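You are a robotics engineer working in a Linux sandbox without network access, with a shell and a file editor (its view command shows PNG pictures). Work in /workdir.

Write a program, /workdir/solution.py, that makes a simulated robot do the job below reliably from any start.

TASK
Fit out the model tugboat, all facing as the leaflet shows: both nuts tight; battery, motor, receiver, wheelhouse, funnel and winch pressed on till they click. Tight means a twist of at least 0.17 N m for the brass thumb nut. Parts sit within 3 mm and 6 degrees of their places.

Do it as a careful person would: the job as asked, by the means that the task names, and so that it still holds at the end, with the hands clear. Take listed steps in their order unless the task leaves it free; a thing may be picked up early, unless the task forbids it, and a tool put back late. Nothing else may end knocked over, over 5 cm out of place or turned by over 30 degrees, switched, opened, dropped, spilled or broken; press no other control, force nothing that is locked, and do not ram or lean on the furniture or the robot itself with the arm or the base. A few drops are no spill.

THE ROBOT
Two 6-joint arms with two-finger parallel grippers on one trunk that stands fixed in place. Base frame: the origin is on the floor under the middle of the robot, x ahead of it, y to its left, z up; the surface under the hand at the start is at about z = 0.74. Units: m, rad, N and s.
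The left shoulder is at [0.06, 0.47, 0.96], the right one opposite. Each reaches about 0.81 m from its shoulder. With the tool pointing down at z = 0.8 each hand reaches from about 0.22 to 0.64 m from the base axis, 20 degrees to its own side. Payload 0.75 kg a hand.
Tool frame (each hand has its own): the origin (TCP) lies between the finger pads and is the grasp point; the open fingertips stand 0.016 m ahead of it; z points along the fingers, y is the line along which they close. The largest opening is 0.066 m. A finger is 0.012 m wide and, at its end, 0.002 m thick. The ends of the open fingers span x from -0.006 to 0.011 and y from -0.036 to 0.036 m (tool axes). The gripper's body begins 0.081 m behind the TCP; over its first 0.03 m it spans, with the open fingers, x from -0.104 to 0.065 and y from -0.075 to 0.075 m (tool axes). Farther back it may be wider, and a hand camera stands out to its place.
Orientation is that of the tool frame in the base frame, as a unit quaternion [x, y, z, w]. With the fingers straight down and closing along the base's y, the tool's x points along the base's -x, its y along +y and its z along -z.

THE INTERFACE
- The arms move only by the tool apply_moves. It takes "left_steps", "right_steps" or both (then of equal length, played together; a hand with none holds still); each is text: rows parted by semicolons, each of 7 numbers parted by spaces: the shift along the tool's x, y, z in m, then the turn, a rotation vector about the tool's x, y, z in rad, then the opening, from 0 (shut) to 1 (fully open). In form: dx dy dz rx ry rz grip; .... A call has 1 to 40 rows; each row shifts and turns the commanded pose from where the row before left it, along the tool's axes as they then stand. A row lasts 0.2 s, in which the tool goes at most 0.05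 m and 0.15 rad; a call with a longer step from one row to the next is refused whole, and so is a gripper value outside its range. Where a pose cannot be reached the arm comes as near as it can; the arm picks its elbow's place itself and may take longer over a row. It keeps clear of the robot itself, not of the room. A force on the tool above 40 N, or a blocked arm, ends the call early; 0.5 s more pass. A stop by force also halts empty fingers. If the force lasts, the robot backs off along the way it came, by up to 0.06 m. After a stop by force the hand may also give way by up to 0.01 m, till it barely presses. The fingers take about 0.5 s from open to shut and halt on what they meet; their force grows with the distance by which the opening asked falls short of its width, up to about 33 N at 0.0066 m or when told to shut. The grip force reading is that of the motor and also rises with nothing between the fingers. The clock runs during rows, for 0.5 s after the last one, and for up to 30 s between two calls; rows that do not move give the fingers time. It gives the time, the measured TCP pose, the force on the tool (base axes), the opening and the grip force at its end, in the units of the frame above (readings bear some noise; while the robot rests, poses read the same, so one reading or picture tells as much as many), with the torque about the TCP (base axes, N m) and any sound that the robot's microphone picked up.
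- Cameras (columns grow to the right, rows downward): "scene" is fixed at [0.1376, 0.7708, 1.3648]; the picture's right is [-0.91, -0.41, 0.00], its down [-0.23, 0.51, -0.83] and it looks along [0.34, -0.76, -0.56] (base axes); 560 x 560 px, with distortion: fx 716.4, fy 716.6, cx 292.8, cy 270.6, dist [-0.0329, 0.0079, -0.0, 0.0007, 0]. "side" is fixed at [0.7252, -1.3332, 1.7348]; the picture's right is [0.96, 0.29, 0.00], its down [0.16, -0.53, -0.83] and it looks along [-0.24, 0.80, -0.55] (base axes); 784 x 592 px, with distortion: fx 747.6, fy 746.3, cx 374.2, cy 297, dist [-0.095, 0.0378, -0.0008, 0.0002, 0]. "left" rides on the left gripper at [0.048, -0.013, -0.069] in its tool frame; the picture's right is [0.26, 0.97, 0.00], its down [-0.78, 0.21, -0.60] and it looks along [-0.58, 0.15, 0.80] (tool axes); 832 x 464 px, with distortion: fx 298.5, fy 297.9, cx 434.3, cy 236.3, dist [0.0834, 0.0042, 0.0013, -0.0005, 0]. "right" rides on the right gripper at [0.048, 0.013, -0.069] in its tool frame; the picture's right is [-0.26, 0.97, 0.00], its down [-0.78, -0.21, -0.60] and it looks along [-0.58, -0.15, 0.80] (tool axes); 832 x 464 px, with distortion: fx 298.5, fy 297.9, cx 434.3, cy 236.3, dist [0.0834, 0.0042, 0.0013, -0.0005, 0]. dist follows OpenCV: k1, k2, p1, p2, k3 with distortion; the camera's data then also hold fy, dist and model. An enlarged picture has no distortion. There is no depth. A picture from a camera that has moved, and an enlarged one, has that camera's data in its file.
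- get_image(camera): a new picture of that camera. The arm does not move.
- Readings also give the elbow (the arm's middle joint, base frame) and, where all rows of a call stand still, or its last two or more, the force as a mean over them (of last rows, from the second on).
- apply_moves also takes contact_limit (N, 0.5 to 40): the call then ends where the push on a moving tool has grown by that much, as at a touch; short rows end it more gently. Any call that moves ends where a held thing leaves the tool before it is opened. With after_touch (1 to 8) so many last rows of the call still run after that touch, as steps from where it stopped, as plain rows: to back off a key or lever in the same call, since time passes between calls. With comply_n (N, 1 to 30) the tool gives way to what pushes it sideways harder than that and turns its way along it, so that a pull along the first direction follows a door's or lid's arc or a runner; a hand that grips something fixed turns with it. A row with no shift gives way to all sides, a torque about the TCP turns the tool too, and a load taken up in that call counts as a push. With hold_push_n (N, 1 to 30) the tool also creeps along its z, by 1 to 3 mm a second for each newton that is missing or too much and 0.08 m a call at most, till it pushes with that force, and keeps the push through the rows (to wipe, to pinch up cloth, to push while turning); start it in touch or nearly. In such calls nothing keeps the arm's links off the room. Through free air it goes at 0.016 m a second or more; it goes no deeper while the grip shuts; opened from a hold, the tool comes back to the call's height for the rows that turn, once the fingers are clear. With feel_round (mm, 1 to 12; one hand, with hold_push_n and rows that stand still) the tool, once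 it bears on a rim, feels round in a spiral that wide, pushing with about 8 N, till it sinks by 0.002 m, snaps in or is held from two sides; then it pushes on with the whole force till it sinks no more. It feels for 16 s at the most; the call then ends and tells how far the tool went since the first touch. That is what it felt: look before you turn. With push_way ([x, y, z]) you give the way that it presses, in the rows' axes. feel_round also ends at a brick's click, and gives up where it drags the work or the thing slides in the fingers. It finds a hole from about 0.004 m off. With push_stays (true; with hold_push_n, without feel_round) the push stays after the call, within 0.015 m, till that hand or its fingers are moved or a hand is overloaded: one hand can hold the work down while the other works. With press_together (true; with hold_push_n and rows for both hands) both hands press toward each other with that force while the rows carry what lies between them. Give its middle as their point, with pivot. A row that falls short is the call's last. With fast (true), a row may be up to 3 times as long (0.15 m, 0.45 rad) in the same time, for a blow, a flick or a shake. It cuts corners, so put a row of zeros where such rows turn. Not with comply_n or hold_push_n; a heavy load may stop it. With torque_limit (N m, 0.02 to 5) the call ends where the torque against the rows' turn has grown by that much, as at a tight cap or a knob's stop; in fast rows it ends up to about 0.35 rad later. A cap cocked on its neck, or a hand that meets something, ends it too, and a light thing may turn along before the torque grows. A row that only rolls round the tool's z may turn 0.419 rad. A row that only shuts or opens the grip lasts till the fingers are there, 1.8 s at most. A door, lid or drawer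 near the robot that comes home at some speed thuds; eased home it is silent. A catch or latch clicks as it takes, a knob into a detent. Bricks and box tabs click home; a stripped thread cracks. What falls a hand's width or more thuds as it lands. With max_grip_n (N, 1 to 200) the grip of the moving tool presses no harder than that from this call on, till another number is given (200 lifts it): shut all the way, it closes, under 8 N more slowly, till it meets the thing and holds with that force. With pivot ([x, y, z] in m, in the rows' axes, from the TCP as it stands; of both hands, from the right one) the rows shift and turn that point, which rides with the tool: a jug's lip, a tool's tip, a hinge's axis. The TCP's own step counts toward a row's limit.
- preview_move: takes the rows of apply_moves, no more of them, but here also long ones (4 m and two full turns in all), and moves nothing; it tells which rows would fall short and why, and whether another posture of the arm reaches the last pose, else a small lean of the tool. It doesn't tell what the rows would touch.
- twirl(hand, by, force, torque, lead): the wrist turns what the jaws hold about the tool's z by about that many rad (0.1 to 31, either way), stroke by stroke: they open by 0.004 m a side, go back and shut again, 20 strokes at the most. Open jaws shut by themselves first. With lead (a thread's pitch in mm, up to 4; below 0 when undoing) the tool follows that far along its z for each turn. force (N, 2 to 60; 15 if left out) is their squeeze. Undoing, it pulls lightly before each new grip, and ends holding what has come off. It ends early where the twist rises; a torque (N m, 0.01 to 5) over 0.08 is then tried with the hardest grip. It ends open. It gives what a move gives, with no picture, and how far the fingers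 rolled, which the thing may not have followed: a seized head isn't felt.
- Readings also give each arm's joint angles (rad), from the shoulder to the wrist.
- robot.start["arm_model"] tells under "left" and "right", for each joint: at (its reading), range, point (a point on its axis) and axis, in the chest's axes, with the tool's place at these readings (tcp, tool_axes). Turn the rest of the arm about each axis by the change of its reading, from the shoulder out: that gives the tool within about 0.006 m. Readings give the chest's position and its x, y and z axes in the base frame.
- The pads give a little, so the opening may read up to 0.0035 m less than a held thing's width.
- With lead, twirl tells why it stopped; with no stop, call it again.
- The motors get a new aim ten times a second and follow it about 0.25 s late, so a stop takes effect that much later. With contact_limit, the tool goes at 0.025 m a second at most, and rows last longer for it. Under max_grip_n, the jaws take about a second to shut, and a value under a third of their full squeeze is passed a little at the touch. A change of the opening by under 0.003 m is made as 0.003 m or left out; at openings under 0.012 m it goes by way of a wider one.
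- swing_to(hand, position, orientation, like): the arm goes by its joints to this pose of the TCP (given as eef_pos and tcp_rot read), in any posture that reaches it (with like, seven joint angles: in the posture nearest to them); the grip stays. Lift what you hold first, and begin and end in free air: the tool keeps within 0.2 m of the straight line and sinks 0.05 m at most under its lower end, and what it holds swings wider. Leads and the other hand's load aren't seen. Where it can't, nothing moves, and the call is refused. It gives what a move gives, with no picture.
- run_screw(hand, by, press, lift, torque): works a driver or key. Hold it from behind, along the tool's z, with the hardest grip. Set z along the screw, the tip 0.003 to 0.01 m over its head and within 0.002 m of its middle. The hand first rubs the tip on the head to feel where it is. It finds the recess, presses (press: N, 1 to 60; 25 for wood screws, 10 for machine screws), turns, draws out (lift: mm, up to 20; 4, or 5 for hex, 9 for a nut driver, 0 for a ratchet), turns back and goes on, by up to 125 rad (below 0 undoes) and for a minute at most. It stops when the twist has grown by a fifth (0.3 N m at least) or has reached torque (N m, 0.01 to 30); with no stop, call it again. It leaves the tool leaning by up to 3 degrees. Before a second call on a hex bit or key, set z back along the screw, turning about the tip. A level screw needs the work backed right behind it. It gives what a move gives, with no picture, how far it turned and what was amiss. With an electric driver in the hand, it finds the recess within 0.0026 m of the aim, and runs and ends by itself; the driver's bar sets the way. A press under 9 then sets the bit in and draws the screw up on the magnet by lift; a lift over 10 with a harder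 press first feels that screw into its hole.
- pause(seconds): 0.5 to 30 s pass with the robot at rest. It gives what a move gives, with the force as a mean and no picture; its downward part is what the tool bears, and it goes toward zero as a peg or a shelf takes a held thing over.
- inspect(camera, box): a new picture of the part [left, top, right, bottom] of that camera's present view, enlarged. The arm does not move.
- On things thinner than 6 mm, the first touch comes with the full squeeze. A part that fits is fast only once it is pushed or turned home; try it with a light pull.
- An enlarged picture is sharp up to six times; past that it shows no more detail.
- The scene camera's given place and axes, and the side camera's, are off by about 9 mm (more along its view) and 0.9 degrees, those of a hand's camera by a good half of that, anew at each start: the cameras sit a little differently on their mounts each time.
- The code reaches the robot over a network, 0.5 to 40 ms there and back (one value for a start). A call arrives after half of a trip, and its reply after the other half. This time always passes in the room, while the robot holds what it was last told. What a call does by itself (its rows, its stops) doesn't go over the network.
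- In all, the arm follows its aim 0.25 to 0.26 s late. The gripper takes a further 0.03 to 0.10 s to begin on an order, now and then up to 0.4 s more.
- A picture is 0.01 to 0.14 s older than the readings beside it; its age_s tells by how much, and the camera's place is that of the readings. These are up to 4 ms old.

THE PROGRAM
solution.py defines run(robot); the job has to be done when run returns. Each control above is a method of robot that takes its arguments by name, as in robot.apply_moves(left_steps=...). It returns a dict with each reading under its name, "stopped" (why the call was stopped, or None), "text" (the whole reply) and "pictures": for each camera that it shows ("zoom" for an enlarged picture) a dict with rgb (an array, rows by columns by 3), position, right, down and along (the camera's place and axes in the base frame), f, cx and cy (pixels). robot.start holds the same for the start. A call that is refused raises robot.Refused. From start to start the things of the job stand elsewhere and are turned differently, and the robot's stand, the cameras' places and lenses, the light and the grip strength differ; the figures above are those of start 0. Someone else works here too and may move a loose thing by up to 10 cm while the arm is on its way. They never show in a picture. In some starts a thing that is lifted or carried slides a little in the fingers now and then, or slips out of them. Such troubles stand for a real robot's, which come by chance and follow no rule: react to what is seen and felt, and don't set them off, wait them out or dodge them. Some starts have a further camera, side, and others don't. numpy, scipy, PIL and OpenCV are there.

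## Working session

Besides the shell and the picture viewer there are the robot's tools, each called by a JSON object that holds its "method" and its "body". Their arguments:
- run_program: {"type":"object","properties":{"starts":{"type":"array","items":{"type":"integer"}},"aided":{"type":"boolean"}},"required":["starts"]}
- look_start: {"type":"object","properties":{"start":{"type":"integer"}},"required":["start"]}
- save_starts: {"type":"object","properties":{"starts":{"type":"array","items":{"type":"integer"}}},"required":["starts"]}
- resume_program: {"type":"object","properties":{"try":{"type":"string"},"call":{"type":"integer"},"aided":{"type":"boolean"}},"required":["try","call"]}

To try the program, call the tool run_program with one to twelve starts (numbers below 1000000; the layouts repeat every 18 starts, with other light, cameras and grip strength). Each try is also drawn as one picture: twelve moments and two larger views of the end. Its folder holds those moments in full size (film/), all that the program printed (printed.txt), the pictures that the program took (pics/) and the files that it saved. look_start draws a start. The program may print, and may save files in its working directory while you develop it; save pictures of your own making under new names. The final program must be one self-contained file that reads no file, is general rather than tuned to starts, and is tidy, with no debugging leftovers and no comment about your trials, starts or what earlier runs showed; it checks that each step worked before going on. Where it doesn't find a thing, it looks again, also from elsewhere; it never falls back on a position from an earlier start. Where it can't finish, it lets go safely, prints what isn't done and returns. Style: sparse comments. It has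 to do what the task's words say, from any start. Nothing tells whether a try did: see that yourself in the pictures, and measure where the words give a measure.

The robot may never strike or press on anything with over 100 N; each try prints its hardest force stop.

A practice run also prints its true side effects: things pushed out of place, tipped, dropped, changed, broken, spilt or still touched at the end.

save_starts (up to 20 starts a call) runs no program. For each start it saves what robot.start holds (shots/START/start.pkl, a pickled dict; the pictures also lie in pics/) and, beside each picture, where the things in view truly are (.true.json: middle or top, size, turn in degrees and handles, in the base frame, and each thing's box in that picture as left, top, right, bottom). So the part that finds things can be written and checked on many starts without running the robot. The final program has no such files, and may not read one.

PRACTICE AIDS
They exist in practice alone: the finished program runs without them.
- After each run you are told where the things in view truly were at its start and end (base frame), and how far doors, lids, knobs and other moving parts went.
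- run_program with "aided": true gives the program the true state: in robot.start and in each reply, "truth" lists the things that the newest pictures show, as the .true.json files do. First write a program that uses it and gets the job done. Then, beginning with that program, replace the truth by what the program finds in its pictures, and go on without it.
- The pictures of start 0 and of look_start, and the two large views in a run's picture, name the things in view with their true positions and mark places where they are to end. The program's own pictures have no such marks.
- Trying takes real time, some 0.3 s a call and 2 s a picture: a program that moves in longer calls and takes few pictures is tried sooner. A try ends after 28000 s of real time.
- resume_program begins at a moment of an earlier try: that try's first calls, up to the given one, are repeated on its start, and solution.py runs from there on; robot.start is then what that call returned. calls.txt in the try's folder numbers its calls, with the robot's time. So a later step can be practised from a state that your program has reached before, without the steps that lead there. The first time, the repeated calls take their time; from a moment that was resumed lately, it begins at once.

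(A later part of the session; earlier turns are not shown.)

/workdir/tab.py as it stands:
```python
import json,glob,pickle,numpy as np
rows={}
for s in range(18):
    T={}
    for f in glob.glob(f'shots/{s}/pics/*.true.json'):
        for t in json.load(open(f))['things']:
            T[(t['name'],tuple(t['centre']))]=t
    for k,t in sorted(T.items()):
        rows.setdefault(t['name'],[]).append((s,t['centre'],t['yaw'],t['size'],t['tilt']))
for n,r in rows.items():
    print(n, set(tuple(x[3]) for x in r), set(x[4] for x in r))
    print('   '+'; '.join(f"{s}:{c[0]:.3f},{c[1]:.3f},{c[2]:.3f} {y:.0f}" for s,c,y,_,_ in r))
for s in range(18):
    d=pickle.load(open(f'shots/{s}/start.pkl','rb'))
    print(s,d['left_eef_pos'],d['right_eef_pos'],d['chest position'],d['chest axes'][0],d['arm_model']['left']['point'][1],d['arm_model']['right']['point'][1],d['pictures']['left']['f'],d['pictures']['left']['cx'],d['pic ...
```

```bash
cd /workdir && cat dev/lib.py dev/kin.py dev/cap.py dev/hullfit.py dev/plot.py dev/sfm.py; cat solution.py; cat a2.py
```

```text
import glob,pickle,sys,time
for _f in sorted(glob.glob('/workdir/src/[a-y]_*.py')): exec(compile(open(_f).read(),_f,'exec'),globals())
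from plot import panel,grid
def overlay(view,items,others=(),pitch=3,sc=1):
    im=cv2.resize(view.rgb[:,:,::-1].copy(),None,fx=sc,fy=sc,interpolation=cv2.INTER_CUBIC)
    for k,(m,T) in enumerate(items):
        if not len(m.ends): continue
        o=Outline(m,view,T,list(others)+[x for j,x in enumerate(items) if j!=k],pitch=pitch)
        for u in (o.place(T)[0]+0.5)*sc-0.5:
            cv2.circle(im,(int(u[0]*16),int(u[1]*16)),8,[(0,255,0),(255,0,255),(0,255,255),(255,255,0)][k%4],-1,cv2.LINE_AA,4)
    return im
def lab(im,t):
    cv2.putText(im,str(t),(5,15),0,0.5,(0,0,0),3); cv2.putText(im,str(t),(5,15),0,0.5,(0,255,255)); return im
def fm(d): return np.round(np.asarray(d)/[MM,MM,MM,DEG,DEG,DEG],2)
np.set_printoptions(suppress=True,linewidth=200)
def readT(r,h): return pose(Rotation.from_quat(r[h+'_tcp_rot']).as_matrix(),r[h+'_eef_pos'])
def param_fit(build,p0,shots,sig=None,reaches=(6,4,3,3,2,2),cov=None,fixed=(),quiet=False):
    """shots: dicts with views, T (model in camera), optional args, prior, cov, others."""
    p=dict(p0); keys=[k for k in p if k not in fixed]; sig=sig or {}
    def pts(p,a):
        b=build(p,*a); return np.vstack([*(x for x,_ in b[0]),*b[1]])*MM
    for it,reach in enumerate(reaches):
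        cache={}; data=[]
        for si,s in enumerate(shots):
            for v,a in zip(s['views'],s.get('args',[()]*99)):
                if a not in cache:
                    V=pts(p,a); cache[a]=Model(*build(p,*a)),np.stack([(pts({**p,k:p[k]+0.01},a)-V)/0.01 for k in keys],-1)
                m,dV=cache[a]
                o=Outline(m,v,s['T'],s.get('others',()),pitch=5)
                if len(o.P)<4: continue
                uv,n=o.place(s['T']); g=o.slopes(s['T'],uv,n)
                e=m.ends[o.edge]; dP=dV[e[:,1]]*(1-o.t)[:,None,None]+dV[e[:,0]]*o.t[:,None,None]
                data.append((si,np.c_[np.einsum('na,nak->nk',g,dP),g,np.cross(o.P,g)],*o.measure(uv,n,reach)))
        K=len(keys); N=K+6*len(shots); d=np.zeros(N)
        for sg in np.geomspace(reach*.7,max(reach*.25,.8),5):
            A=np.zeros((N,N)); b=np.zeros(N); sup=[]
            for si,J,of,st in data:
                ix=np.r_[:K,K+6*si:K+6*si+6]; r,w=associate(of,st,J@d[ix],sg); sup.append(w.mean()); shots[si]['support']=w.mean(); w=w/(8*sg*sg)
                A[np.ix_(ix,ix)]+=(J.T*w)@J; b[ix]+=(J.T*w)@r
            for i,k in enumerate(keys):
                A[i,i]+=1/sig.get(k,1.5)**2; b[i]-=(p[k]+d[i]-p0[k])/sig.get(k,1.5)**2
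            for si,s in enumerate(shots):
                ix=np.r_[K+6*si:K+6*si+6]; S=np.linalg.inv(s.get('cov',cov if cov is not None else spread(10,10,10,3,3,3))); A[np.ix_(ix,ix)]+=S
                b[ix]-=S@(d[ix]+(gap(s['prior'],s['T']) if 'prior' in s else 0))
            d+=np.linalg.solve(A,b)
        for i,k in enumerate(keys): p[k]+=d[i]
        for si,s in enumerate(shots): s['T']=nudge(s['T'],d[K+6*si:K+6*si+6])
    sd=np.sqrt(np.diag(np.linalg.inv(A)))
    if not quiet: print('support %.3f'%np.mean(sup),', '.join('%s=%.2f'%(k,p[k])+('(%.1f)'%sd[i] if sd[i]>.25 else '') for i,k in enumerate(keys)))
    return p
import numpy as np
from scipy.spatial.transform import Rotation as Ro
J6=[0,1,3,4,5,6]
def rot(v): return Ro.from_rotvec(v).as_matrix()
def rv(R): return Ro.from_matrix(R).as_rotvec()
def T_(R=None,p=None):
    T=np.eye(4)
    if R is not None: T[:3,:3]=R
    if p is not None: T[:3,3]=p
    return T
def inv(T):
    return T_(T[:3,:3].T,-T[:3,:3].T@T[:3,3])
def read(r,h): return T_(Ro.from_quat(r[h+'_tcp_rot']).as_matrix(),r[h+'_eef_pos'])
DOWN=np.diag([-1.,1,-1])
def down(p,yaw=0,pitch=0): return T_(rot([0,0,yaw])@DOWN@rot([0,pitch,0]),p)
class Kin:
    def __init__(s,start,h):
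        m=start['arm_model'][h]
        s.q0=np.array(m['at'])[J6]; s.pt=np.array(m['point'])[J6]+[0,0,0.96]
        a=np.array(m['axis'])[J6]; s.ax=a/np.linalg.norm(a,axis=1)[:,None]
        s.rng=np.array(m['range'])[J6]
        s.T0=T_(Ro.from_matrix(np.array(m['tool_axes']).T).as_matrix(),np.array(m['tcp'])+[0,0,0.96])
    def fk(s,q,jac=False):
        T=np.eye(4); A=[];P=[]
        for i in range(6):
            A.append(T[:3,:3]@s.ax[i]); P.append(T[:3,:3]@s.pt[i]+T[:3,3])
            R=rot(s.ax[i]*(q[i]-s.q0[i])); T=T@T_(R,s.pt[i]-R@s.pt[i])
        T=T@s.T0
        if not jac: return T
        A=np.array(A);P=np.array(P)
        return T,np.vstack([np.cross(A,T[:3,3]-P).T,A.T])
    def ik(s,T,q):
        q=np.array(q,float)
        for i in range(60):
            F,J=s.fk(q,True)
            e=np.r_[T[:3,3]-F[:3,3],rv(T[:3,:3]@F[:3,:3].T)]
            if np.abs(e).max()<1e-7: break
            d=np.linalg.solve(J.T@J+1e-7*np.eye(6),J.T@e)
            q+=d*min(1,0.3/np.abs(d).max())
        return q
def rows(A,B,g,step=0.04,turn=0.12,n=None):
    D=inv(A)@B; w=rv(D[:3,:3])
    n=n or max(1,int(np.ceil(max(np.linalg.norm(D[:3,3])/step,np.linalg.norm(w)/turn))))
    return [list(rot(w*i/n).T@D[:3,3]/n)+list(w/n)+[g] for i in range(n)]
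def txt(rows): return ';'.join(' '.join('%.6f'%x for x in r) for r in rows)
from kin import *
import pickle,json
def camT(p):
    R=np.array([p['right'],p['down'],p['along']]).T
    return T_(Ro.from_matrix(R).as_matrix(),p['position'])
class Hand:
    def __init__(s,robot,h):
        s.r=robot;s.h=h;s.K=Kin(robot.start,h); s.X=inv(read(robot.start,h))@camT(robot.start['pictures'][h])
        s.C=read(robot.start,h); s.q=s.K.q0.copy(); s.g=1; s.last=robot.start
        s.swing(s.C)
    def swing(s,C):
        s.last=s.r.swing_to(hand=s.h,position=list(C[:3,3]),orientation=list(Ro.from_matrix(C[:3,:3]).as_quat())); s.C=C
    def solve(s,T):
        q=s.K.q0.copy(); sh=s.K.pt[1]; sg=1 if s.h=='right' else -1
        q[0]=sg*np.arctan2(*(T[:2,3]-sh[:2])[::-1])
        yaw=np.arctan2(-T[0,1],T[1,1]); q[5]=(q[0]-sg*yaw+np.pi)%(2*np.pi)-np.pi
        q=s.K.ik(T,q); q[5]=(q[5]+np.pi)%(2*np.pi)-np.pi
        ok=np.abs(s.K.fk(q)-T).max()<1e-4 and (q>s.K.rng[:,0]+.05).all() and (q<s.K.rng[:,1]-.05).all() and q[2]>0.4
        return q if ok else None
    def go(s,T,g=None,**k):
        if g is not None: s.g=g
        q=s.solve(T)
        if q is None: print('unreachable',T[:3,3]); return None
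        n=1
        while True:
            Ts=[s.C]+[s.K.fk(s.q+(q-s.q)*(i+1)/n) for i in range(n)]
            R=[rows(a,b,s.g,0.049,0.145) for a,b in zip(Ts,Ts[1:])]
            if all(len(x)==1 for x in R[1:]) and (n>1 or len(R[0])==1): break
            n+=1
        R=sum(R,[])+[[0]*6+[s.g]]*2
        for i in range(0,len(R),40):
            s.last=s.r.apply_moves(**{s.h+'_steps':txt(R[i:i+40])},**k)
            if s.last['stopped']: print('STOP',s.last['stopped'])
        s.C=T;s.q=q
        return s.last
    def view(s,P,d,yaw,pitch):
        R=down([0,0,0],np.radians(yaw),np.radians(pitch))[:3,:3]
        c=np.array(P)-d*R@s.X[:3,2]
        return T_(R,c-R@s.X[:3,3])
def zoombox(z,c=(434,236)):
    w,h=832/z/2,464/z/2
    return [int(round(v)) for v in (c[0]-w,c[1]-h,c[0]+w,c[1]+h)]
from lib import *
BOW=[(-162.7,0),(-160.2,6.0),(-153.5,15.5),(-142.5,26.5),(-128.6,36.2),(-112,44.5),(-94.5,50),(-73,53.4),(-52,54.3)]
STERN=[(85,54.3),(102,52.5),(119,47),(133,38.8),(144,28),(151.5,14.5),(154.5,0)]
p0=dict(rim=82,wall=3,floor=40,post=121,postr=6.9,posth=82,stud=96,studr=2.9,studc=.9,
 bx=-36.3,bl=27.6,bw=15,bh=44,bt=2.6,barm=14,lx=-27.5,ly=33,ll=22.2,lw=7.4,lh=45,larm=11,
 sx=91,sy=20,sl=11.7,sw=6.5,sh=48,sarm=6,kx=-88,kl=2.7,kw=8.6,kh=46,kc=.4,mx=35.3,ml=7.9,mw=4.05,mh=46,
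 px=-18.7,py=5.8,pr=1.8,ph=48,pc=.6,fx=0.965,fy=0.915,f0=0,t0=64,t1=112,tz0=53,tz1=42,tr=2.8,pl0=-130,pl1=130,plw=59,plh=8)
for i,(x,y) in enumerate(BOW+STERN): p0['x%d'%i]=x; p0['y%d'%i]=y
def outline(p):
    n=len(BOW+STERN); h=np.array([(p['x%d'%i],p['y%d'%i]) for i in range(n)]); h[0,1]=h[-1,1]=0
    return np.vstack([h,h[-2:0:-1]*[1,-1]])
def inset(o,d):
    t=np.roll(o,-1,0)-o; t/=norm(t)[:,None]; n=t[:,::-1]*[1,-1]; m=n+np.roll(n,1,0)
    return o+d*m/norm(m)[:,None]
def frame(x,y,l,w,z0,z1,t,arm):
    out=[]
    for s in(-1,1):
        out.append(box(x+s*l,x+s*(l+t),y-w-t,y+w+t,z0,z1))
        for r in(-1,1): out.append(box(x+s*(l-arm),x+s*l,y+r*w,y+r*(w+t),z0,z1))
    return out
def key(x,l,w,z0,z1,c): return np.vstack([box(x-l,x+l,-w,w,z0,z1-c),box(x-l+c,x+l-c,-w+c,w-c,z1,z1)[::2]])
def build(p):
    g=type('P',(),p); o=outline(p); i=inset(o,g.wall); F=g.floor
    S=paint(FRAME,*frame(g.bx,0,g.bl,g.bw,F,g.bh,g.bt,g.barm),*frame(g.sx,g.sy,g.sl,g.sw,F,g.sh,g.bt,g.sarm))
    for s in(-1,1):
        S+=paint(FRAME,*frame(g.lx,s*g.ly,g.ll,g.lw,F,g.lh,g.bt,g.larm))
        S+=paint(FLOOR,lathe((s*g.post,0,0),[(g.postr,F),(g.postr,g.posth)]))+paint(STEEL,lathe((s*g.post,0,0),[(g.studr,g.posth),(g.studr,g.stud-g.studc),(g.studr-g.studc,g.stud)]))
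        S+=paint(BRASS,lathe((g.px,s*g.py,0),[(g.pr,F),(g.pr,g.ph-g.pc),(g.pr-g.pc,g.ph)],n=12))
    S+=paint(BLACK,key(g.kx,g.kl,g.kw,F,g.kh,g.kc),key(g.mx,g.ml,g.mw,F,g.mh,g.kc))
    S+=paint(BRASS,np.vstack([circle((g.t0,0,g.tz0),g.tr,0,12),circle((g.t0,0,g.tz0),g.tr,0,12)+[g.t1-g.t0,0,g.tz1-g.tz0]]))
    S+=paint(WOOD,box(g.pl0,g.pl1,-g.plw,g.plw,0,g.plh))
    lo=i*[g.fx,g.fy]+[g.f0,0]; oo=o*[g.fx,g.fy]+[g.f0,0]
    L=[level(o,g.rim),level(i,g.rim),level(lo,F)]
    B=paint(FLOOR,np.vstack([level(inset(lo,-1),F),level(lo,F-1)]))+paint(HULL_RED,np.vstack([level(oo,F-.5),level(o*[.85,.6],18)]))
    for k in range(len(o)):
        ix=[k-1,k]; B+=paint(BLACK,np.vstack([level(o[ix],g.rim),level(i[ix],g.rim),level(oo[ix],F),level(inset(lo,-1)[ix],F)]))
        B+=paint((235,215,175),np.vstack([level(i[ix],g.rim-.05),level(lo[ix],F),level(inset(lo,-1)[ix],F)]))
    return S,L,B
if __name__=='__main__':
    log=pickle.load(open('runs/005_start8/log.pkl','rb')); _,Ts,X=pickle.load(open('v/hull2.pkl','rb')); F=fingers(.066)
    shots=[dict(views=[View(log[i]['pic']),View(log[i+1]['pic'])],T=T,others=[(F,X)],i=i) for i,T in Ts.items()]
    p=p0; sig=dict(fx=.03,fy=.03,pl0=8,pl1=8,plw=4,plh=3,t0=5,t1=5,tz0=5,tz1=5,sy=3,sx=3)
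    for rnd in range(2):
        m=Model(*build(p))
        for s in shots:
            c=[fit(m,s['views'],T,spread(10,10,10,3,3,3),[(F,X)],reaches=(12,6,3)) for _,T in slide(m,s['views'][0],s['T'],12,[(F,X)],turns=np.arange(-2,3,2)*DEG,scales=(.97,1,1.03),sigma=2,keep=2)]
            s['T']=max(c,key=lambda f:f.support).T
        p=param_fit(build,p,shots,sig=sig,fixed=('post','stud'),reaches=(12,10,8,6,4,3,2))
    print(np.round([s['support'] for s in shots],2))
    pickle.dump((p,{s['i']:s['T'] for s in shots},X),open('v/hull3.pkl','wb'))
    m=Model(*build(p))
    cv2.imwrite('v/a.png',grid([lab(overlay(s['views'][1],[(m,s['T'])],[(F,X)],pitch=5),s['i']) for s in shots if s['i'] in(2,4,12,18)],2))
import cv2,numpy as np
COL=[(200,0,0),(0,140,0),(0,0,220),(0,150,200),(180,0,180),(160,160,0),(0,0,0),(120,120,120)]
def panel(series,title='',w=500,h=300,line=True,xl=None,yl=None):
    im=np.full((h,w,3),255,np.uint8)
    xs=np.concatenate([np.asarray(s[0],float) for s in series]); ys=np.concatenate([np.asarray(s[1],float) for s in series])
    x0,x1=xl or (np.nanmin(xs),np.nanmax(xs)); y0,y1=yl or (np.nanmin(ys),np.nanmax(ys))
    if x1==x0:x1+=1
    if y1==y0:y1+=1
    fx=lambda x:(45+(np.asarray(x)-x0)/(x1-x0)*(w-55)); fy=lambda y:(h-20-(np.asarray(y)-y0)/(y1-y0)*(h-40))
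    def ticks(a,b):
        st=10**np.floor(np.log10((b-a)/4)); st*=min([1,2,5,10],key=lambda k:abs((b-a)/st/k-6))
        return np.arange(np.ceil(a/st),np.floor(b/st)+1)*st
    for t in ticks(x0,x1): cv2.line(im,(int(fx(t)),20),(int(fx(t)),h-20),(225,)*3); cv2.putText(im,'%g'%round(t,6),(int(fx(t))-10,h-5),0,0.35,(0,0,0))
    for t in ticks(y0,y1): cv2.line(im,(45,int(fy(t))),(w-10,int(fy(t))),(225,)*3); cv2.putText(im,'%g'%round(t,6),(2,int(fy(t))+4),0,0.35,(0,0,0))
    for k,(x,y) in enumerate(series):
        P=np.c_[fx(x),fy(y)]; P=P[np.isfinite(P).all(1)].astype(np.int32)
        if line: cv2.polylines(im,[P],False,COL[k%8],1,cv2.LINE_AA)
        for p in P: cv2.circle(im,tuple(int(v) for v in p),2,COL[k%8],-1)
    cv2.putText(im,title,(50,14),0,0.45,(0,0,0))
    return im
def grid(ims,n):
    h=max(i.shape[0] for i in ims); w=max(i.shape[1] for i in ims)
    ims=[cv2.copyMakeBorder(i,0,h-i.shape[0],0,w-i.shape[1],0) for i in ims]
    ims=list(ims)+[np.zeros_like(ims[0])]*(-len(ims)%n)
    return np.vstack([np.hstack(ims[i:i+n]) for i in range(0,len(ims),n)])
import cv2,pickle,numpy as np
from kin import *
from cap import camT
def undist(p,uv):
    uv=np.asarray(uv,np.float64).reshape(-1,2)
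    K=np.array([[p['f'],0,p['cx']],[0,p.get('fy',p['f']),p['cy']],[0,0,1]])
    return cv2.undistortPoints(uv[:,None],K,np.array(p.get('dist',np.zeros(5)),float))[:,0]
def project(p,T,P):
    X=(np.asarray(P)-T[:3,3])@T[:3,:3]; z=np.maximum(X[...,2],1e-4); x=X[...,0]/z;y=X[...,1]/z
    if 'dist' in p:
        k1,k2,p1,p2,k3=p['dist']; r=np.minimum(x*x+y*y,9); g=1+r*(k1+r*(k2+r*k3))
        x,y=x*g+2*p1*x*y+p2*(r+2*x*x),y*g+p1*(r+2*y*y)+2*p2*x*y
    return np.stack([x*p['f']+p['cx'],y*p.get('fy',p['f'])+p['cy']],-1)
def tri(Ts,ns):
    A=np.zeros((3,3));b=np.zeros(3)
    for T,n in zip(Ts,ns):
        d=T[:3,:3]@np.r_[n,1]; d/=np.linalg.norm(d); M=np.eye(3)-np.outer(d,d); A+=M;b+=M@T[:3,3]
    return np.linalg.solve(A,b)
def rect(p,T,z,x0,x1,y0,y1,s,gridmm=10,axes=(0,1,2)):
    xs=np.arange(x0,x1,1/s); ys=np.arange(y1,y0,-1/s)
    X,Y=np.meshgrid(xs,ys); P=np.zeros(X.shape+(3,)); P[...,axes[0]]=X;P[...,axes[1]]=Y;P[...,axes[2]]=z
    m=project(p,T,P/1000).astype(np.float32)
    im=cv2.remap(p['rgb'][:,:,::-1].copy(),m[...,0],m[...,1],cv2.INTER_CUBIC)
    if gridmm:
        for x in np.arange(np.ceil(x0/gridmm)*gridmm,x1,gridmm):
            u=int(round((x-x0)*s)); cv2.putText(im,'%g'%x,(u-8,10),0,0.33,(0,255,255))
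            for y in np.arange(np.ceil(y0/gridmm)*gridmm,y1,gridmm):
                v=int(round((y1-y)*s)); cv2.drawMarker(im,(u,v),(0,0,255),cv2.MARKER_CROSS,4)
        for y in np.arange(np.ceil(y0/gridmm)*gridmm,y1,gridmm): cv2.putText(im,'%g'%y,(0,int(round((y1-y)*s))+3),0,0.33,(0,255,255))
    return im
import sys; sys.path.insert(0,'/workdir/dev')
from cap import *
from sfm import project
def run(robot):
    L=Hand(robot,'left'); R=Hand(robot,'right'); log=[]
    tr={}
    for t in robot.start['truth']: tr.setdefault(t['name'].split()[-1],t)
    R.go(down([0.3,-0.3,1.0]))
    def rec(H,name,P,yaw,pitch,z,p):
        r=dict(H.last); r.pop('pictures')
        log.append(dict(name=name,hand=H.h,P=P,yaw=yaw,pitch=pitch,z=z,pic=p,r=r,C=H.C))
    def shot(H,name,P,d,yaw,pitch,zs):
        T=H.view(P,d,yaw,pitch)
        if H.solve(T) is None: return
        H.go(T)
        for z in zs:
            rec(H,name,P,yaw,pitch,z,robot.get_image(camera=H.h)['pictures'][H.h] if z==1 else robot.inspect(camera=H.h,box=zoombox(z))['pictures']['zoom'])
    for H,names in((L,('receiver','pack','wheelhouse')),(R,('servo','bar','nut','winch'))):
        for n in names:
            for yaw,pitch in((0,35),(-60,0),(0,-8),(60,0),(110 if H is L else -110,0),(-150 if H is L else 150,0),(180 if H is R else -180,-8)):
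                shot(H,n,tr[n]['centre'],0.2,yaw,pitch,(5.5,))
        H.go(down([0.3,0.3 if H is L else -0.3,1.0]))
    for H,n in((L,'motor'),(R,'funnel')):
        for yaw,pitch in((-60,-10),(0,-15),(-30,-15),(30,-15),(60,-15),(-90,-15),(90,-15)):
            shot(H,n,tr[n]['centre'],0.22,yaw,pitch,(5.5,))
        H.go(down([0.3,0.3 if H is L else -0.3,1.0]))
    sc=robot.start['pictures']['scene']; S=camT(sc)
    P=np.array([0.47,0.25,1.0]); d=P-S[:3,3]; d/=np.linalg.norm(d); z=np.cross([0,0,1],d); z/=np.linalg.norm(z)
    for roll in(0,90,180,-90):
        x=rot(z*np.radians(roll))@d
        try: L.swing(T_(np.array([x,np.cross(z,x),z]).T,P))
        except robot.Refused as e: print(roll,e); continue
        for g in((1,0) if roll%180==0 else (1,)):
            L.last=robot.apply_moves(left_steps=txt([[0]*6+[g]]*4))
            for back,w in((0.03,50),(0.10,120)):
                u=project(sc,S,read(L.last,'left')[:3,3]-z*back)
                rec(L,'grip',P,roll,g,w,robot.inspect(camera='scene',box=[int(u[0]-w),int(u[1]-w),int(u[0]+w),int(u[1]+w)])['pictures']['zoom'])
    for H in (L,R):
        H.swing(down([0.4,0.33 if H is L else -0.2,0.86],0,0))
        for g in(1,.7,.45,.2,0):
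            H.last=robot.apply_moves(**{H.h+'_steps':txt([[0]*6+[g]]*4)})
            rec(H,'own',None,0,g,1,robot.get_image(camera=H.h)['pictures'][H.h])
            rec(H,'own',None,0,g,2.6,robot.inspect(camera=H.h,box=zoombox(2.6))['pictures']['zoom'])
    pickle.dump(log,open('log.pkl','wb'))
    print([(i,l['name']) for i,l in enumerate(log)])
import sys; sys.path.insert(0,'dev')
from plot import *; import pickle
log=pickle.load(open(sys.argv[1],'rb'))
sel=eval(sys.argv[2]); sc=float(sys.argv[3]) if len(sys.argv)>3 else 1; n=int(sys.argv[4]) if len(sys.argv)>4 else 2
crop=int(sys.argv[5]) if len(sys.argv)>5 else 0
ims=[]
for i in sel:
    l=log[i]; im=l['pic']['rgb'][:,:,::-1]
    if crop: im=im[:,crop:-crop]
    im=cv2.resize(im.copy(),None,fx=sc,fy=sc,interpolation=cv2.INTER_AREA)
    cv2.putText(im,f"{i} {l['name']} {l['yaw']:.0f} {l['pitch']}",(5,15),0,0.5,(0,255,0)); ims.append(im)
cv2.imwrite('v/a.png',grid(ims,n))
```

View /workdir/v/leaf.png

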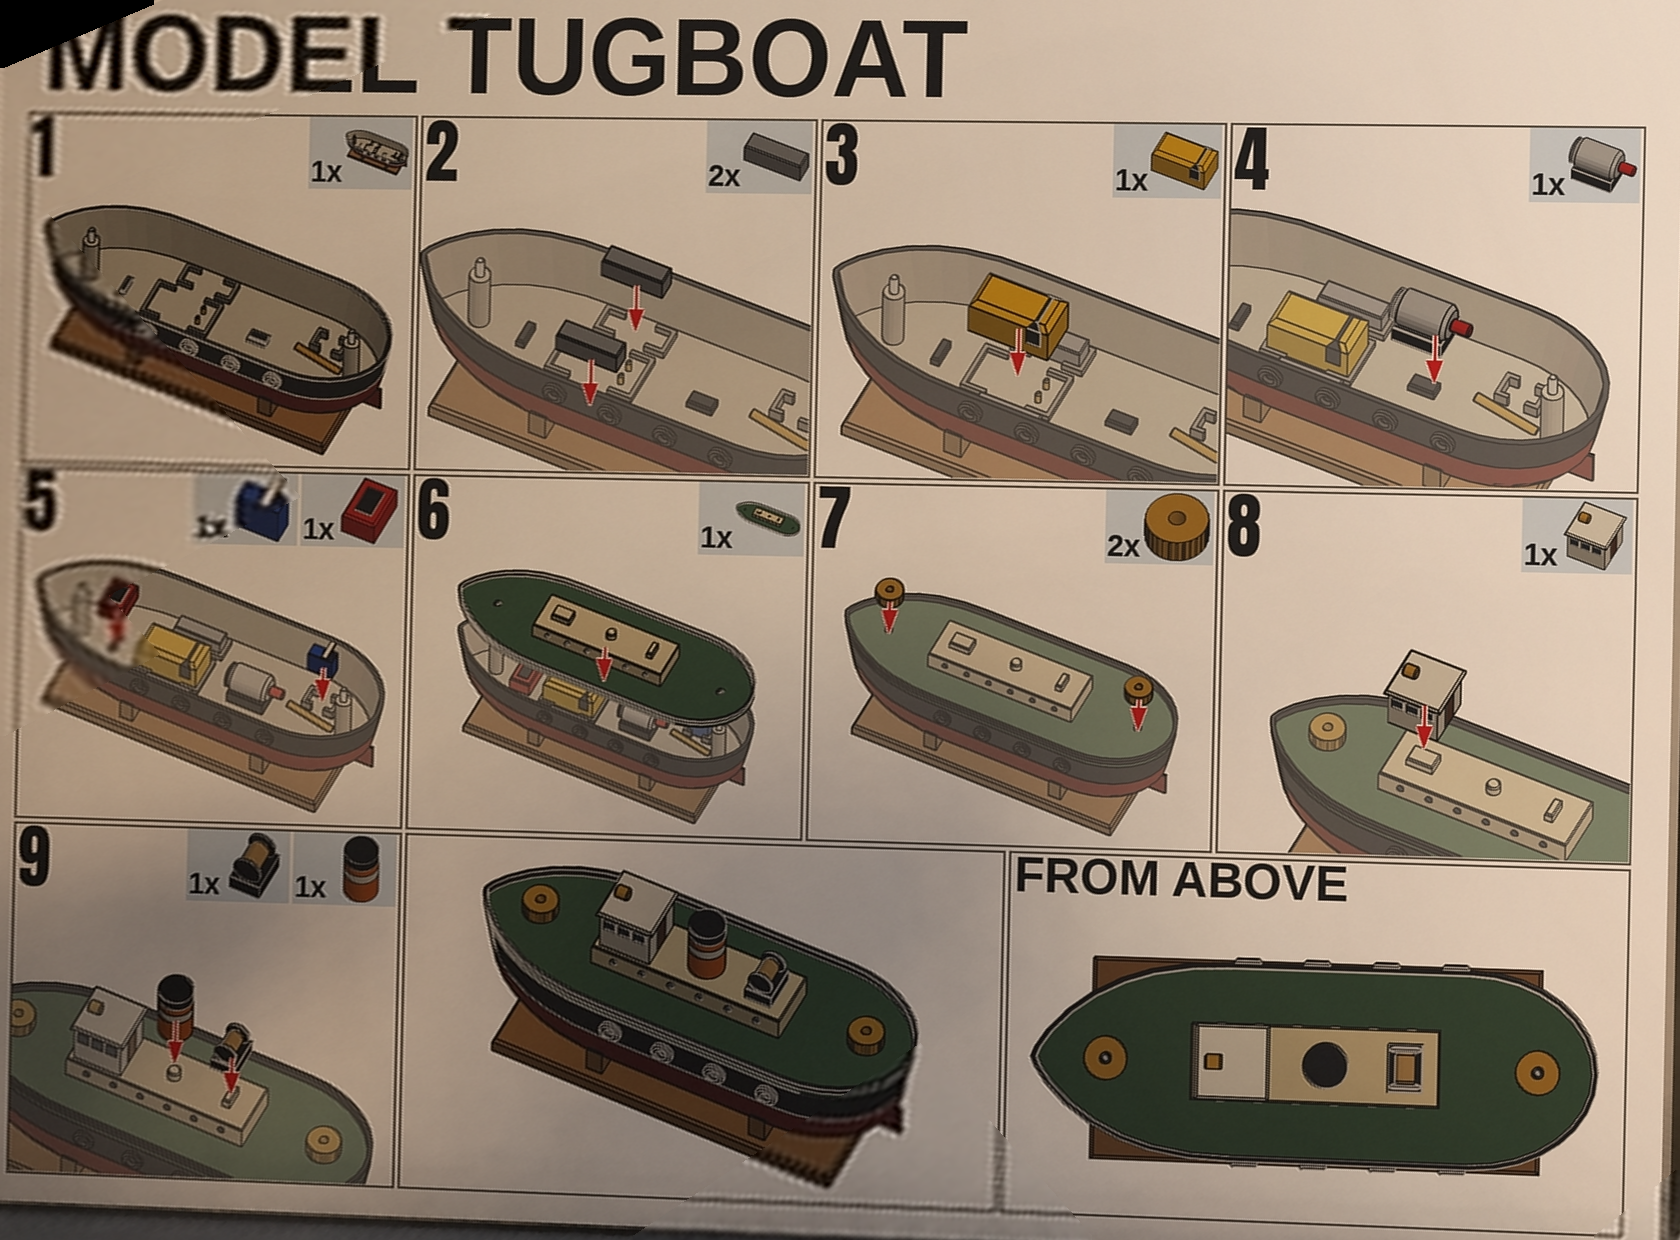

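```bash
cd /workdir && python3 tab.py; cat shots/8/pics/*side*.true.json | head -c 3000; ls shots/8/pics; cat dev/fingerfit.py
```

```text
ballast bar {(0.044, 0.014, 0.016)} {0}
   0:0.428,-0.240,0.748 72; 0:0.611,-0.144,0.748 -109; 1:0.569,0.021,0.748 86; 1:0.585,-0.119,0.748 -122; 2:0.591,-0.237,0.748 -35; 2:0.630,0.138,0.748 61; 3:0.412,-0.048,0.748 -86; 3:0.632,-0.060,0.748 33; 4:0.495,-0.081,0.748 -131; 4:0.590,0.069,0.748 -133; 5:0.584,-0.020,0.748 -73; 5:0.617,-0.105,0.748 56; 6:0.462,-0.142,0.748 9; 6:0.541,-0.025,0.748 56; 7:0.416,0.189,0.748 117; 7:0.502,-0.117,0.748 2; 8:0.350,-0.176,0.748 59; 8:0.455,0.001,0.748 14; 9:0.349,-0.351,0.748 159; 9:0.449,-0.301,0.748 49; 10:0.463,-0.089,0.748 -67; 10:0.584,0.060,0.748 -15; 11:0.421,-0.233,0.748 50; 11:0.626,-0.293,0.748 -156; 12:0.398,-0.157,0.748 -149; 12:0.463,-0.201,0.748 94; 13:0.317,-0.132,0.748 75; 13:0.542,0.139,0.748 132; 14:0.478,-0.220,0.748 -170; 14:0.699,-0.249,0.748 -129; 15:0.495,-0.109,0.748 -46; 15:0.607,-0.077,0.748 -45; 16:0.502,-0.244,0.748 -86; 16:0.630,-0.099,0.748 98; 17:0.586,-0.179,0.748 -128; 17:0.607,0.091,0.748 148
blue rudder servo {(0.023, 0.02, 0.029)} {0}
   0:0.564,-0.173,0.754 40; 1:0.715,-0.284,0.754 -17; 2:0.523,-0.207,0.754 -27; 3:0.638,0.065,0.754 -110; 4:0.577,-0.004,0.754 -99; 5:0.365,-0.274,0.754 -8; 6:0.563,-0.081,0.754 61; 7:0.509,-0.255,0.754 -79; 8:0.340,-0.093,0.754 9; 9:0.283,-0.298,0.754 17; 10:0.313,-0.032,0.754 -65; 11:0.279,-0.219,0.754 12; 12:0.566,-0.092,0.754 7; 13:0.312,-0.185,0.754 143; 14:0.531,-0.267,0.754 163; 15:0.582,0.137,0.754 -80; 16:0.460,-0.271,0.754 -174; 17:0.363,-0.226,0.754 63
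brass thumb nut {(0.025, 0.025, 0.016)} {0}
   0:0.254,-0.175,0.748 144; 0:0.470,-0.180,0.748 79; 1:0.362,-0.268,0.748 -23; 1:0.627,-0.216,0.748 -80; 2:0.405,-0.087,0.748 -17; 2:0.663,-0.062,0.748 -127; 3:0.322,-0.160,0.748 84; 3:0.527,-0.199,0.748 -48; 4:0.306,-0.163,0.748 -49; 4:0.592,-0.123,0.748 141; 5:0.335,-0.135,0.748 -30; 5:0.563,-0.231,0.748 -55; 6:0.502,-0.239,0.748 6; 6:0.583,0.115,0.748 172; 7:0.451,-0.014,0.748 142; 7:0.576,0.029,0.748 145; 8:0.435,-0.104,0.748 -127; 8:0.590,-0.180,0.748 -145; 9:0.454,-0.404,0.748 151; 9:0.600,-0.292,0.748 -151; 10:0.366,-0.136,0.748 -109; 10:0.559,-0.026,0.748 146; 11:0.355,-0.229,0.748 143; 11:0.485,-0.277,0.748 -141; 12:0.254,-0.213,0.748 -165; 12:0.721,-0.176,0.748 77; 13:0.389,-0.102,0.748 37; 13:0.564,0.013,0.748 -115; 14:0.335,-0.303,0.748 -64; 14:0.359,-0.219,0.748 -67; 15:0.374,-0.267,0.748 69; 15:0.442,-0.268,0.748 -133; 16:0.250,-0.187,0.748 144; 16:0.348,-0.250,0.748 59; 17:0.464,-0.119,0.748 -35; 17:0.478,-0.065,0.748 47
capstan drum {(0.058, 0.058, 0.076)} {0}
   0:0.443,-0.390,0.778 -90; 1:0.443,-0.390,0.778 -90; 2:0.493,-0.290,0.778 -90; 3:0.443,-0.290,0.778 -90; 4:0.443,-0.290,0.778 -90; 5:0.443,-0.340,0.778 -90; 6:0.443,-0.290,0.778 -90; 7:0.443,-0.290,0.778 -90; 8:0.443,-0.290,0.778 -90; 9:0.443,-0.490,0.778 -90; 10:0.443,-0.290,0.778 -90; 11:0.443,-0.390,0.778 -90; 12:0.443,-0.390,0.778 -90; 13:0.393,-0.340,0.778 -90; 14:0.493,-0.440,0.778 -90; 15:0.443,-0.390,0.778 -90; 17:0.443,-0.340,0.778 -90
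drive motor {(0.049, 0.026, 0.031)} {0}
   0:0.604,0.227,0.755 147; 1:0.439,0.293,0.755 -103; 2:0.490,0.410,0.755 -5; 3:0.569,0.270,0.755 -96; 4:0.591,0.203,0.755 117; 5:0.524,0.364,0.755 -67; 6:0.569,0.258,0.755 30; 7:0.507,0.452,0.755 59; 8:0.611,0.062,0.755 175; 9:0.463,0.168,0.755 -158; 10:0.562,0.374,0.755 89; 11:0.530,0.244,0.755 10; 12:0.571,0.282,0.755 -112; 13:0.404,0.346,0.755 -18; 14:0.624,0.199,0.755 150; 15:0.455,0.321,0.755 -121; 16:0.279,0.238,0.755 -6; 17:0.613,0.170,0.755 -121
green tugboat deck {(0.328, 0.113, 0.029)} {0}
   0:0.310,0.040,0.754 -94; 1:0.281,0.069,0.754 -91; 2:0.357,0.159,0.754 -88; 3:0.299,0.108,0.754 85; 4:0.314,0.120,0.754 -96; 5:0.299,0.121,0.754 -90; 6:0.301,0.186,0.754 -92; 7:0.311,0.162,0.754 -90; 8:0.314,0.127,0.754 -88; 9:0.296,-0.069,0.754 -88; 10:0.290,0.181,0.754 -90; 11:0.288,0.078,0.754 -88; 12:0.287,0.060,0.754 -89; 13:0.280,0.097,0.754 -91; 14:0.375,0.003,0.754 -91; 15:0.304,0.028,0.754 96; 16:0.325,0.039,0.754 92; 17:0.300,0.094,0.754 -85
open tugboat hull {(0.327, 0.119, 0.096)} {0}
   0:0.473,0.038,0.788 -96; 1:0.462,0.078,0.788 -91; 2:0.519,0.167,0.788 -88; 3:0.468,0.161,0.788 -90; 4:0.483,0.145,0.788 -89; 5:0.474,0.096,0.788 -94; 6:0.451,0.183,0.788 89; 7:0.534,0.239,0.788 84; 8:0.476,0.198,0.788 -97; 9:0.470,-0.060,0.788 -91; 10:0.455,0.152,0.788 -88; 11:0.453,0.032,0.788 -86; 12:0.468,0.062,0.788 -92; 13:0.426,0.137,0.788 -90; 14:0.518,0.011,0.788 -90; 15:0.469,0.096,0.788 -92; 16:0.509,-0.023,0.788 -91; 17:0.461,0.141,0.788 -86
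orange funnel {(0.026, 0.026, 0.042)} {0}
   0:0.591,-0.271,0.761 119; 1:0.409,-0.175,0.761 -108; 2:0.641,0.078,0.761 -70; 3:0.501,-0.112,0.761 6; 4:0.591,-0.066,0.761 -119; 5:0.269,-0.159,0.761 133; 6:0.604,-0.011,0.761 98; 7:0.409,0.041,0.761 59; 8:0.620,-0.020,0.761 -111; 9:0.286,-0.411,0.761 67; 10:0.623,-0.101,0.761 -48; 11:0.559,-0.138,0.761 176; 12:0.575,-0.035,0.761 177; 13:0.534,-0.161,0.761 120; 14:0.611,-0.171,0.761 27; 15:0.558,-0.284,0.761 -160; 16:0.425,-0.383,0.761 -72; 17:0.318,-0.104,0.761 -176
planked capstan base {(0.17, 0.17, 0.116)} {0}
   0:0.453,-0.550,0.798 -90; 3:0.453,-0.450,0.798 -90; 4:0.453,-0.450,0.798 -90; 7:0.453,-0.450,0.798 -90; 8:0.453,-0.450,0.798 -90; 9:0.453,-0.650,0.798 -90
red radio receiver {(0.022, 0.032, 0.016)} {0}
   0:0.525,0.272,0.748 34; 1:0.611,0.111,0.748 9; 2:0.659,0.218,0.748 153; 3:0.593,0.020,0.748 -72; 4:0.422,0.349,0.748 94; 5:0.615,0.331,0.748 -11; 6:0.648,0.427,0.748 -126; 7:0.244,0.375,0.748 143; 8:0.362,0.418,0.748 43; 9:0.272,0.192,0.748 -170; 10:0.553,0.236,0.748 16; 11:0.426,0.281,0.748 156; 12:0.449,0.290,0.748 -84; 13:0.540,0.064,0.748 90; 14:0.578,0.269,0.748 24; 15:0.258,0.261,0.748 -153; 16:0.529,0.225,0.748 74; 17:0.309,0.293,0.748 -81
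towing winch {(0.02, 0.028, 0.026)} {0}
   0:0.536,-0.232,0.753 12; 1:0.540,-0.221,0.753 11; 2:0.383,-0.238,0.753 -174; 3:0.459,-0.038,0.753 62; 4:0.567,-0.245,0.753 -166; 5:0.518,-0.132,0.753 74; 6:0.365,-0.076,0.753 96; 7:0.302,-0.097,0.753 -101; 8:0.445,-0.049,0.753 -57; 9:0.621,-0.137,0.753 -159; 10:0.577,-0.166,0.753 24; 11:0.562,0.184,0.753 -150; 12:0.409,-0.238,0.753 175; 13:0.381,-0.268,0.753 133; 14:0.604,-0.313,0.753 124; 15:0.346,-0.187,0.753 -36; 16:0.291,-0.304,0.753 40; 17:0.552,-0.115,0.753 -138
white wheelhouse {(0.043, 0.043, 0.043)} {0}
   0:0.377,0.324,0.762 -44; 1:0.572,0.320,0.762 18; 2:0.349,0.406,0.762 152; 3:0.319,0.332,0.762 -64; 4:0.299,0.364,0.762 -95; 5:0.391,0.352,0.762 -69; 6:0.273,0.436,0.762 -95; 7:0.352,0.421,0.762 -110; 8:0.294,0.348,0.762 66; 9:0.598,0.023,0.762 -84; 10:0.370,0.418,0.762 1; 11:0.306,0.348,0.762 -83; 12:0.576,0.179,0.762 9; 13:0.307,0.342,0.762 22; 14:0.312,0.265,0.762 146; 15:0.594,0.209,0.762 -61; 16:0.665,0.195,0.762 -117; 17:0.400,0.357,0.762 -160
yellow battery pack {(0.056, 0.03, 0.029)} {0}
   0:0.283,0.266,0.754 176; 1:0.330,0.319,0.754 71; 2:0.614,0.386,0.754 -76; 3:0.531,0.362,0.754 7; 4:0.486,0.380,0.754 -109; 5:0.607,0.152,0.754 -121; 6:0.618,0.174,0.754 78; 7:0.415,0.339,0.754 -120; 8:0.550,0.413,0.754 -42; 9:0.372,0.206,0.754 106; 10:0.422,0.355,0.754 173; 11:0.610,0.107,0.754 1; 12:0.319,0.269,0.754 89; 13:0.533,0.283,0.754 156; 14:0.430,0.254,0.754 -150; 15:0.356,0.317,0.754 -55; 16:0.441,0.225,0.754 13; 17:0.587,0.368,0.754 -84
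brass crown nut {(0.026, 0.026, 0.017)} {0}
   3:0.313,-0.480,0.748 90; 7:0.313,-0.480,0.748 90; 8:0.313,-0.480,0.748 90
tugboat leaflet {(0.42, 0.193, 0.265)} {0}
   6:0.753,0.119,0.873 -90; 10:0.765,0.056,0.873 -92; 12:0.748,0.111,0.873 -92; 13:0.710,0.158,0.873 -93; 15:0.756,0.034,0.873 -92
0 [0.3259, 0.1357, 0.9928] [0.3726, -0.1875, 1.0021] [0.0001, -0.0, 0.9599] [1.0, 0.0004, 0.0] [0.06, 0.47, 0.0] [0.06, -0.47, 0.0] 298.5 434.3 298.5 [ 0.7252 -1.3332  1.7348]
1 [0.2733, 0.093, 1.066] [0.3295, -0.1262, 1.0527] [-0.0, -0.0, 0.9601] [1.0, 0.0004, 0.0] [0.06, 0.47, 0.0] [0.06, -0.47, 0.0] 298.5 434.3 298.5 [ 0.0995 -0.9435  1.6737]
2 [0.2698, 0.1045, 1.0657] [0.3329, -0.1169, 1.0352] [0.0001, 0.0001, 0.9602] [1.0, 0.0, 0.0] [0.06, 0.47, 0.0] [0.06, -0.47, 0.0] 298.5 434.3 298.5 [ 0.7533 -0.5006  1.4948]
3 [0.3154, 0.1605, 1.0663] [0.3992, -0.1184, 0.9676] [-0.0001, -0.0, 0.96] [1.0, 0.0, 0.0] [0.06, 0.47, 0.0] [0.06, -0.47, 0.0] 298.5 434.3 298.5 [ 0.7511 -0.3971  1.5516]
4 [0.3335, 0.1147, 1.0314] [0.335, -0.1087, 1.0218] [0.0, 0.0001, 0.96] [1.0, 0.0, 0.0] [0.06, 0.47, 0.0] [0.06, -0.47, 0.0] 298.5 434.3 298.5 [ 0.537  -0.5115  1.5162]
5 [0.3191, 0.1514, 1.0156] [0.3328, -0.117, 1.0134] [0.0001, 0.0001, 0.96] [1.0, 0.0, 0.0] [0.06, 0.47, 0.0] [0.06, -0.47, 0.0] 298.5 434.3 298.5 [0.1793 0.7361 1.3963]
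6 [0.4206, 0.2642, 1.0319] [0.275, -0.0872, 1.0522] [0.0001, 0.0, 0.9599] [1.0, 0.0004, 0.0] [0.06, 0.47, 0.0] [0.06, -0.47, 0.0] 298.5 434.3 298.5 [ 0.7614 -0.2941  1.6314]
7 [0.4058, 0.3746, 1.0445] [0.3403, -0.089, 0.9688] [-0.0001, 0.0001, 0.9602] [1.0, 0.0, 0.0] [0.06, 0.47, 0.0] [0.06, -0.47, 0.0] 298.5 434.3 298.5 [0.0883 0.151  2.0832]
8 [0.3195, 0.1499, 1.0446] [0.3262, -0.1336, 0.9897] [0.0001, -0.0001, 0.96] [1.0, 0.0, 0.0] [0.06, 0.47, 0.0] [0.06, -0.47, 0.0] 298.5 434.3 298.5 [ 0.687  -0.4596  1.4821]
9 [0.349, 0.0484, 1.0255] [0.3641, -0.3035, 1.0164] [0.0001, -0.0001, 0.96] [1.0, 0.0, 0.0] [0.06, 0.47, 0.0] [0.06, -0.47, 0.0] 298.5 434.3 298.5 [0.2245 0.5959 1.3522]
10 [0.4105, 0.2556, 1.0107] [0.28, -0.0695, 1.0549] [-0.0, -0.0003, 0.96] [1.0, 0.0, 0.0] [0.06, 0.47, 0.0] [0.06, -0.47, 0.0] 298.5 434.3 298.5 [0.2324 0.8046 1.3531]
11 [0.3315, 0.1218, 1.0354] [0.2623, -0.1204, 1.0892] [-0.0001, 0.0, 0.9599] [1.0, 0.0, 0.0] [0.06, 0.47, 0.0] [0.06, -0.47, 0.0] 298.5 434.3 298.5 [ 0.3389 -1.0042  1.5695]
12 [0.3434, 0.0795, 0.968] [0.2629, -0.1198, 1.08] [0.0002, 0.0, 0.96] [1.0, 0.0, 0.0] [0.06, 0.47, 0.0] [0.06, -0.47, 0.0] 298.5 434.3 298.5 [0.3161 0.7286 1.4918]
13 [0.323, 0.1428, 1.0005] [0.3404, -0.0922, 1.0081] [-0.0, 0.0, 0.96] [1.0, 0.0, 0.0] [0.06, 0.47, 0.0] [0.06, -0.47, 0.0] 298.5 434.3 298.5 [0.5032 0.6925 1.4544]
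14 [0.2834, 0.0543, 1.0521] [0.3126, -0.1645, 1.0532] [0.0001, 0.0001, 0.9601] [1.0, 0.0, 0.0] [0.06, 0.47, 0.0] [0.06, -0.47, 0.0] 298.5 434.3 298.5 [ 0.8155 -0.4128  1.5951]
15 [0.3124, 0.1645, 1.0524] [0.3916, -0.1412, 0.9696] [-0.0001, 0.0001, 0.9602] [1.0, 0.0, 0.0] [0.06, 0.47, 0.0] [0.06, -0.47, 0.0] 298.5 434.3 298.5 [-0.2037  0.8406  2.1207]
16 [0.3396, 0.0952, 0.9685] [0.2965, -0.193, 1.0869] [-0.0002, 0.0001, 0.9599] [1.0, 0.0, 0.0] [0.06, 0.47, 0.0] [0.06, -0.47, 0.0] 298.5 434.3 298.5 [ 0.163  -0.7012  1.5382]
17 [0.3221, 0.1442, 1.0377] [0.3331, -0.1153, 1.0367] [-0.0, -0.0001, 0.9601] [1.0, 0.0004, 0.0] [0.06, 0.47, 0.0] [0.06, -0.47, 0.0] 298.5 434.3 298.5 [0.2563 0.6592 1.4759]
{"time_s": 0.0, "things": [{"name": "open tugboat hull", "centre": [0.476, 0.198, 0.788], "size": [0.327, 0.119, 0.096], "yaw": -97.0, "tilt": 0, "foot_top_z": [0.74, 0.836], "box": [340, 196, 475, 355]}, {"name": "green tugboat deck", "centre": [0.314, 0.127, 0.754], "size": [0.328, 0.113, 0.029], "yaw": -88.0, "tilt": 0, "foot_top_z": [0.74, 0.769], "box": [243, 223, 356, 363]}, {"name": "blue rudder servo", "centre": [0.34, -0.093, 0.754], "size": [0.023, 0.02, 0.029], "yaw": 9.0, "tilt": 0, "foot_top_z": [0.74, 0.769], "box": [241, 377, 261, 398]}, {"name": "ballast bar", "centre": [0.455, 0.001, 0.748], "size": [0.044, 0.014, 0.016], "yaw": 14.0, "tilt": 0, "foot_top_z": [0.74, 0.756], "box": [335, 360, 366, 378]}, {"name": "ballast bar", "centre": [0.35, -0.176, 0.748], "size": [0.044, 0.014, 0.016], "yaw": 59.0, "tilt": 0, "foot_top_z": [0.74, 0.756], "box": [208, 426, 244, 455]}, {"name": "yellow battery pack", "centre": [0.55, 0.413, 0.754], "size": [0.056, 0.03, 0.029], "yaw": -42.0, "tilt": 0, "foot_top_z": [0.74, 0.769], "box": [475, 201, 506, 233]}, {"name": "drive motor",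 "centre": [0.611, 0.062, 0.755], "size": [0.049, 0.026, 0.031], "yaw": 175.0, "tilt": 0, "foot_top_z": [0.74, 0.771], "box": [449, 358, 485, 387]}, {"name": "red radio receiver", "centre": [0.362, 0.418, 0.748], "size": [0.022, 0.032, 0.016], "yaw": 43.0, "tilt": 0, "foot_top_z": [0.74, 0.756], "box": [389, 183, 406, 201]}, {"name": "brass thumb nut", "centre": [0.435, -0.104, 0.748], "size": [0.025, 0.025, 0.016], "yaw": -127.0, "tilt": 0, "foot_top_z": [0.74, 0.756], "box": [296, 409, 315, 429]}, {"name": "brass thumb nut", "centre": [0.59, -0.18, 0.748], "size": [0.025, 0.025, 0.016], "yaw": -145.0, "tilt": 0, "foot_top_z": [0.74, 0.756], "box": [378, 500, 398, 523]}, {"name": "white wheelhouse", "centre": [0.294, 0.348, 0.762], "size": [0.043, 0.043, 0.043], "yaw": 66.0, "tilt": 0, "foot_top_z": [0.74, 0.783], "box": [334, 183, 366, 216]}, {"name": "orange funnel", "centre": [0.62, -0.02, 0.761], "size": [0.026, 0.026, 0.042], "yaw": -111.0, "tilt": 0, "foot_top_z": [0.74, 0.782], "box": [441, 397, 464, 429]}, {"name": "towing winch", "centre": [0.445, -0.049, 0.753], "size": [0.02, 0.028, 0.026], "yaw": -57.0, "tilt": 0, "foot_top_z": [0.74, 0.766], "box": [319, 382, 341, 402]}, {"name": "capstan drum", "centre": [0.443, -0.29, 0.778], "size": [0.058, 0.058, 0.076], "yaw": -90.0, "tilt": 0, "foot_top_z": [0.74, 0.816], "box": [205, 500, 264, 570]}, {"name": "planked capstan base", "centre": [0.453, -0.45, 0.798], "size": [0.17, 0.17, 0.116], "yaw": -90.0, "tilt": 0, "foot_top_z": [0.74, 0.856], "box": [125, 572, 227, 613]}, {"name": "brass crown nut", "centre": [0.313, -0.48, 0.748], "size": [0.026, 0.026, 0.017], "yaw": 90.0, "tilt": 0, "foot_top_z": [0.74, 0.757]}]}000_left.json
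000_left.png
000_left.true.json
000_right.json
000_right.png
000_right.true.json
000_scene.json
000_scene.png
000_scene.true.json
000_side.json
000_side.png
000_side.true.json
from lib import *
p0=dict(zt=14,xa=-5.2,xb=5.2,t0=1.2,ka=25.5,kb=11.5,yi=4.6,yo=20.5,ba=0.,bb=0.)
def build(p,w):
    g=type('P',(),p); z1=g.zt-50
    a,b=g.xa-g.ka*50/67,g.xb+g.kb*50/62
    one=np.array([(x,y,g.zt) for x in(g.xa,g.xb) for y in(0,g.t0)]+[(x,y,z1) for x in(a,b) for y in(g.yi,g.yo)],float)
    base=np.vstack([one[4:]+[0,0,.5],lathe((16,0,g.zt-72),[(10.5,6),(10.5,25.5)],axis=1,n=12),box(-30,22,6,25.5,g.zt-92,g.zt-66)])
    bump=lathe((16,0,g.zt-72),[(12,5),(12,27)],axis=1,n=12)
    back=np.vstack([one[4:]+[0,0,.5],box(-30,17,6,25.5,g.zt-92,g.zt-63)])
    f=lambda S:[(S+[0,w*500,0])*[1,s,1] for s in(1,-1)]
    return f(one),[],f(bump)+f(back)
def calib(views,ws,T0,p):
    m=Model(*build(p,ws[0])); best=None; out=[]
    for dz in(-8,0,8):
        for sc,T in slide(m,views[0],shift(0,0,dz*MM)@T0,60,sigma=4,keep=2):
            T=pose(T0[:3,:3],T[:3,3])
            f=fit(m,views[:1],T,spread(6,6,6,.6,.6,.6),reaches=(24,12,6,3),prior=T0)
            if best is None or f.support>best.support: best=f
    return best
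if __name__=='__main__':
    log=pickle.load(open('runs/006_start8/log.pkl','rb')); shots=[]
    for h,ids in(('left',range(54,62)),('right',range(64,72))):
        T0=inv(View(log[ids[0]]['pic']).given)@readT(log[ids[0]]['r'],h)
        s=dict(views=[View(log[i]['pic']) for i in ids],args=[(log[i]['r'][h+'_width'],) for i in ids],prior=T0,name=h); shots.append(s)
    for k in range(18):
        if k==8: continue
        d=pickle.load(open(f'shots/{k}/start.pkl','rb'))
        for h in('left','right'):
            v=View(d['pictures'][h]); shots.append(dict(views=[v],args=[(0.066,)],prior=inv(v.given)@readT(d,h),name=f'{k}{h}'))
    p=p0
    for rnd in range(2):
        for s in shots: s['T']=calib(s['views'],s['args'][0],s['prior'],p).T
        p=param_fit(build,p,shots,reaches=(10,8,6,4,3,3),cov=spread(4,4,4,.5,.5,.5),sig=dict(zt=6,xa=3,xb=3,ka=4,kb=4,yo=4))
    E=np.array([fm(gap(inv(s['prior']),inv(s['T']))) for s in shots]); print(E.mean(0),E.std(0))
    for s in shots[:12]: print(s['name'],round(s['support'],2),fm(gap(s['prior'],s['T'])))
    print(np.round([s['support'] for s in shots],2))
    pickle.dump((p,{s['name']:s['T'] for s in shots}),open('v/finger.pkl','wb'))
    cv2.imwrite('v/a.png',grid([lab(overlay(s['views'][k],[(Model(*build(p,*s['args'][k])),s['T'])]),s['name']) for s,k in((shots[0],0),(shots[0],5),(shots[1],4),(shots[4],0))],2))
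```

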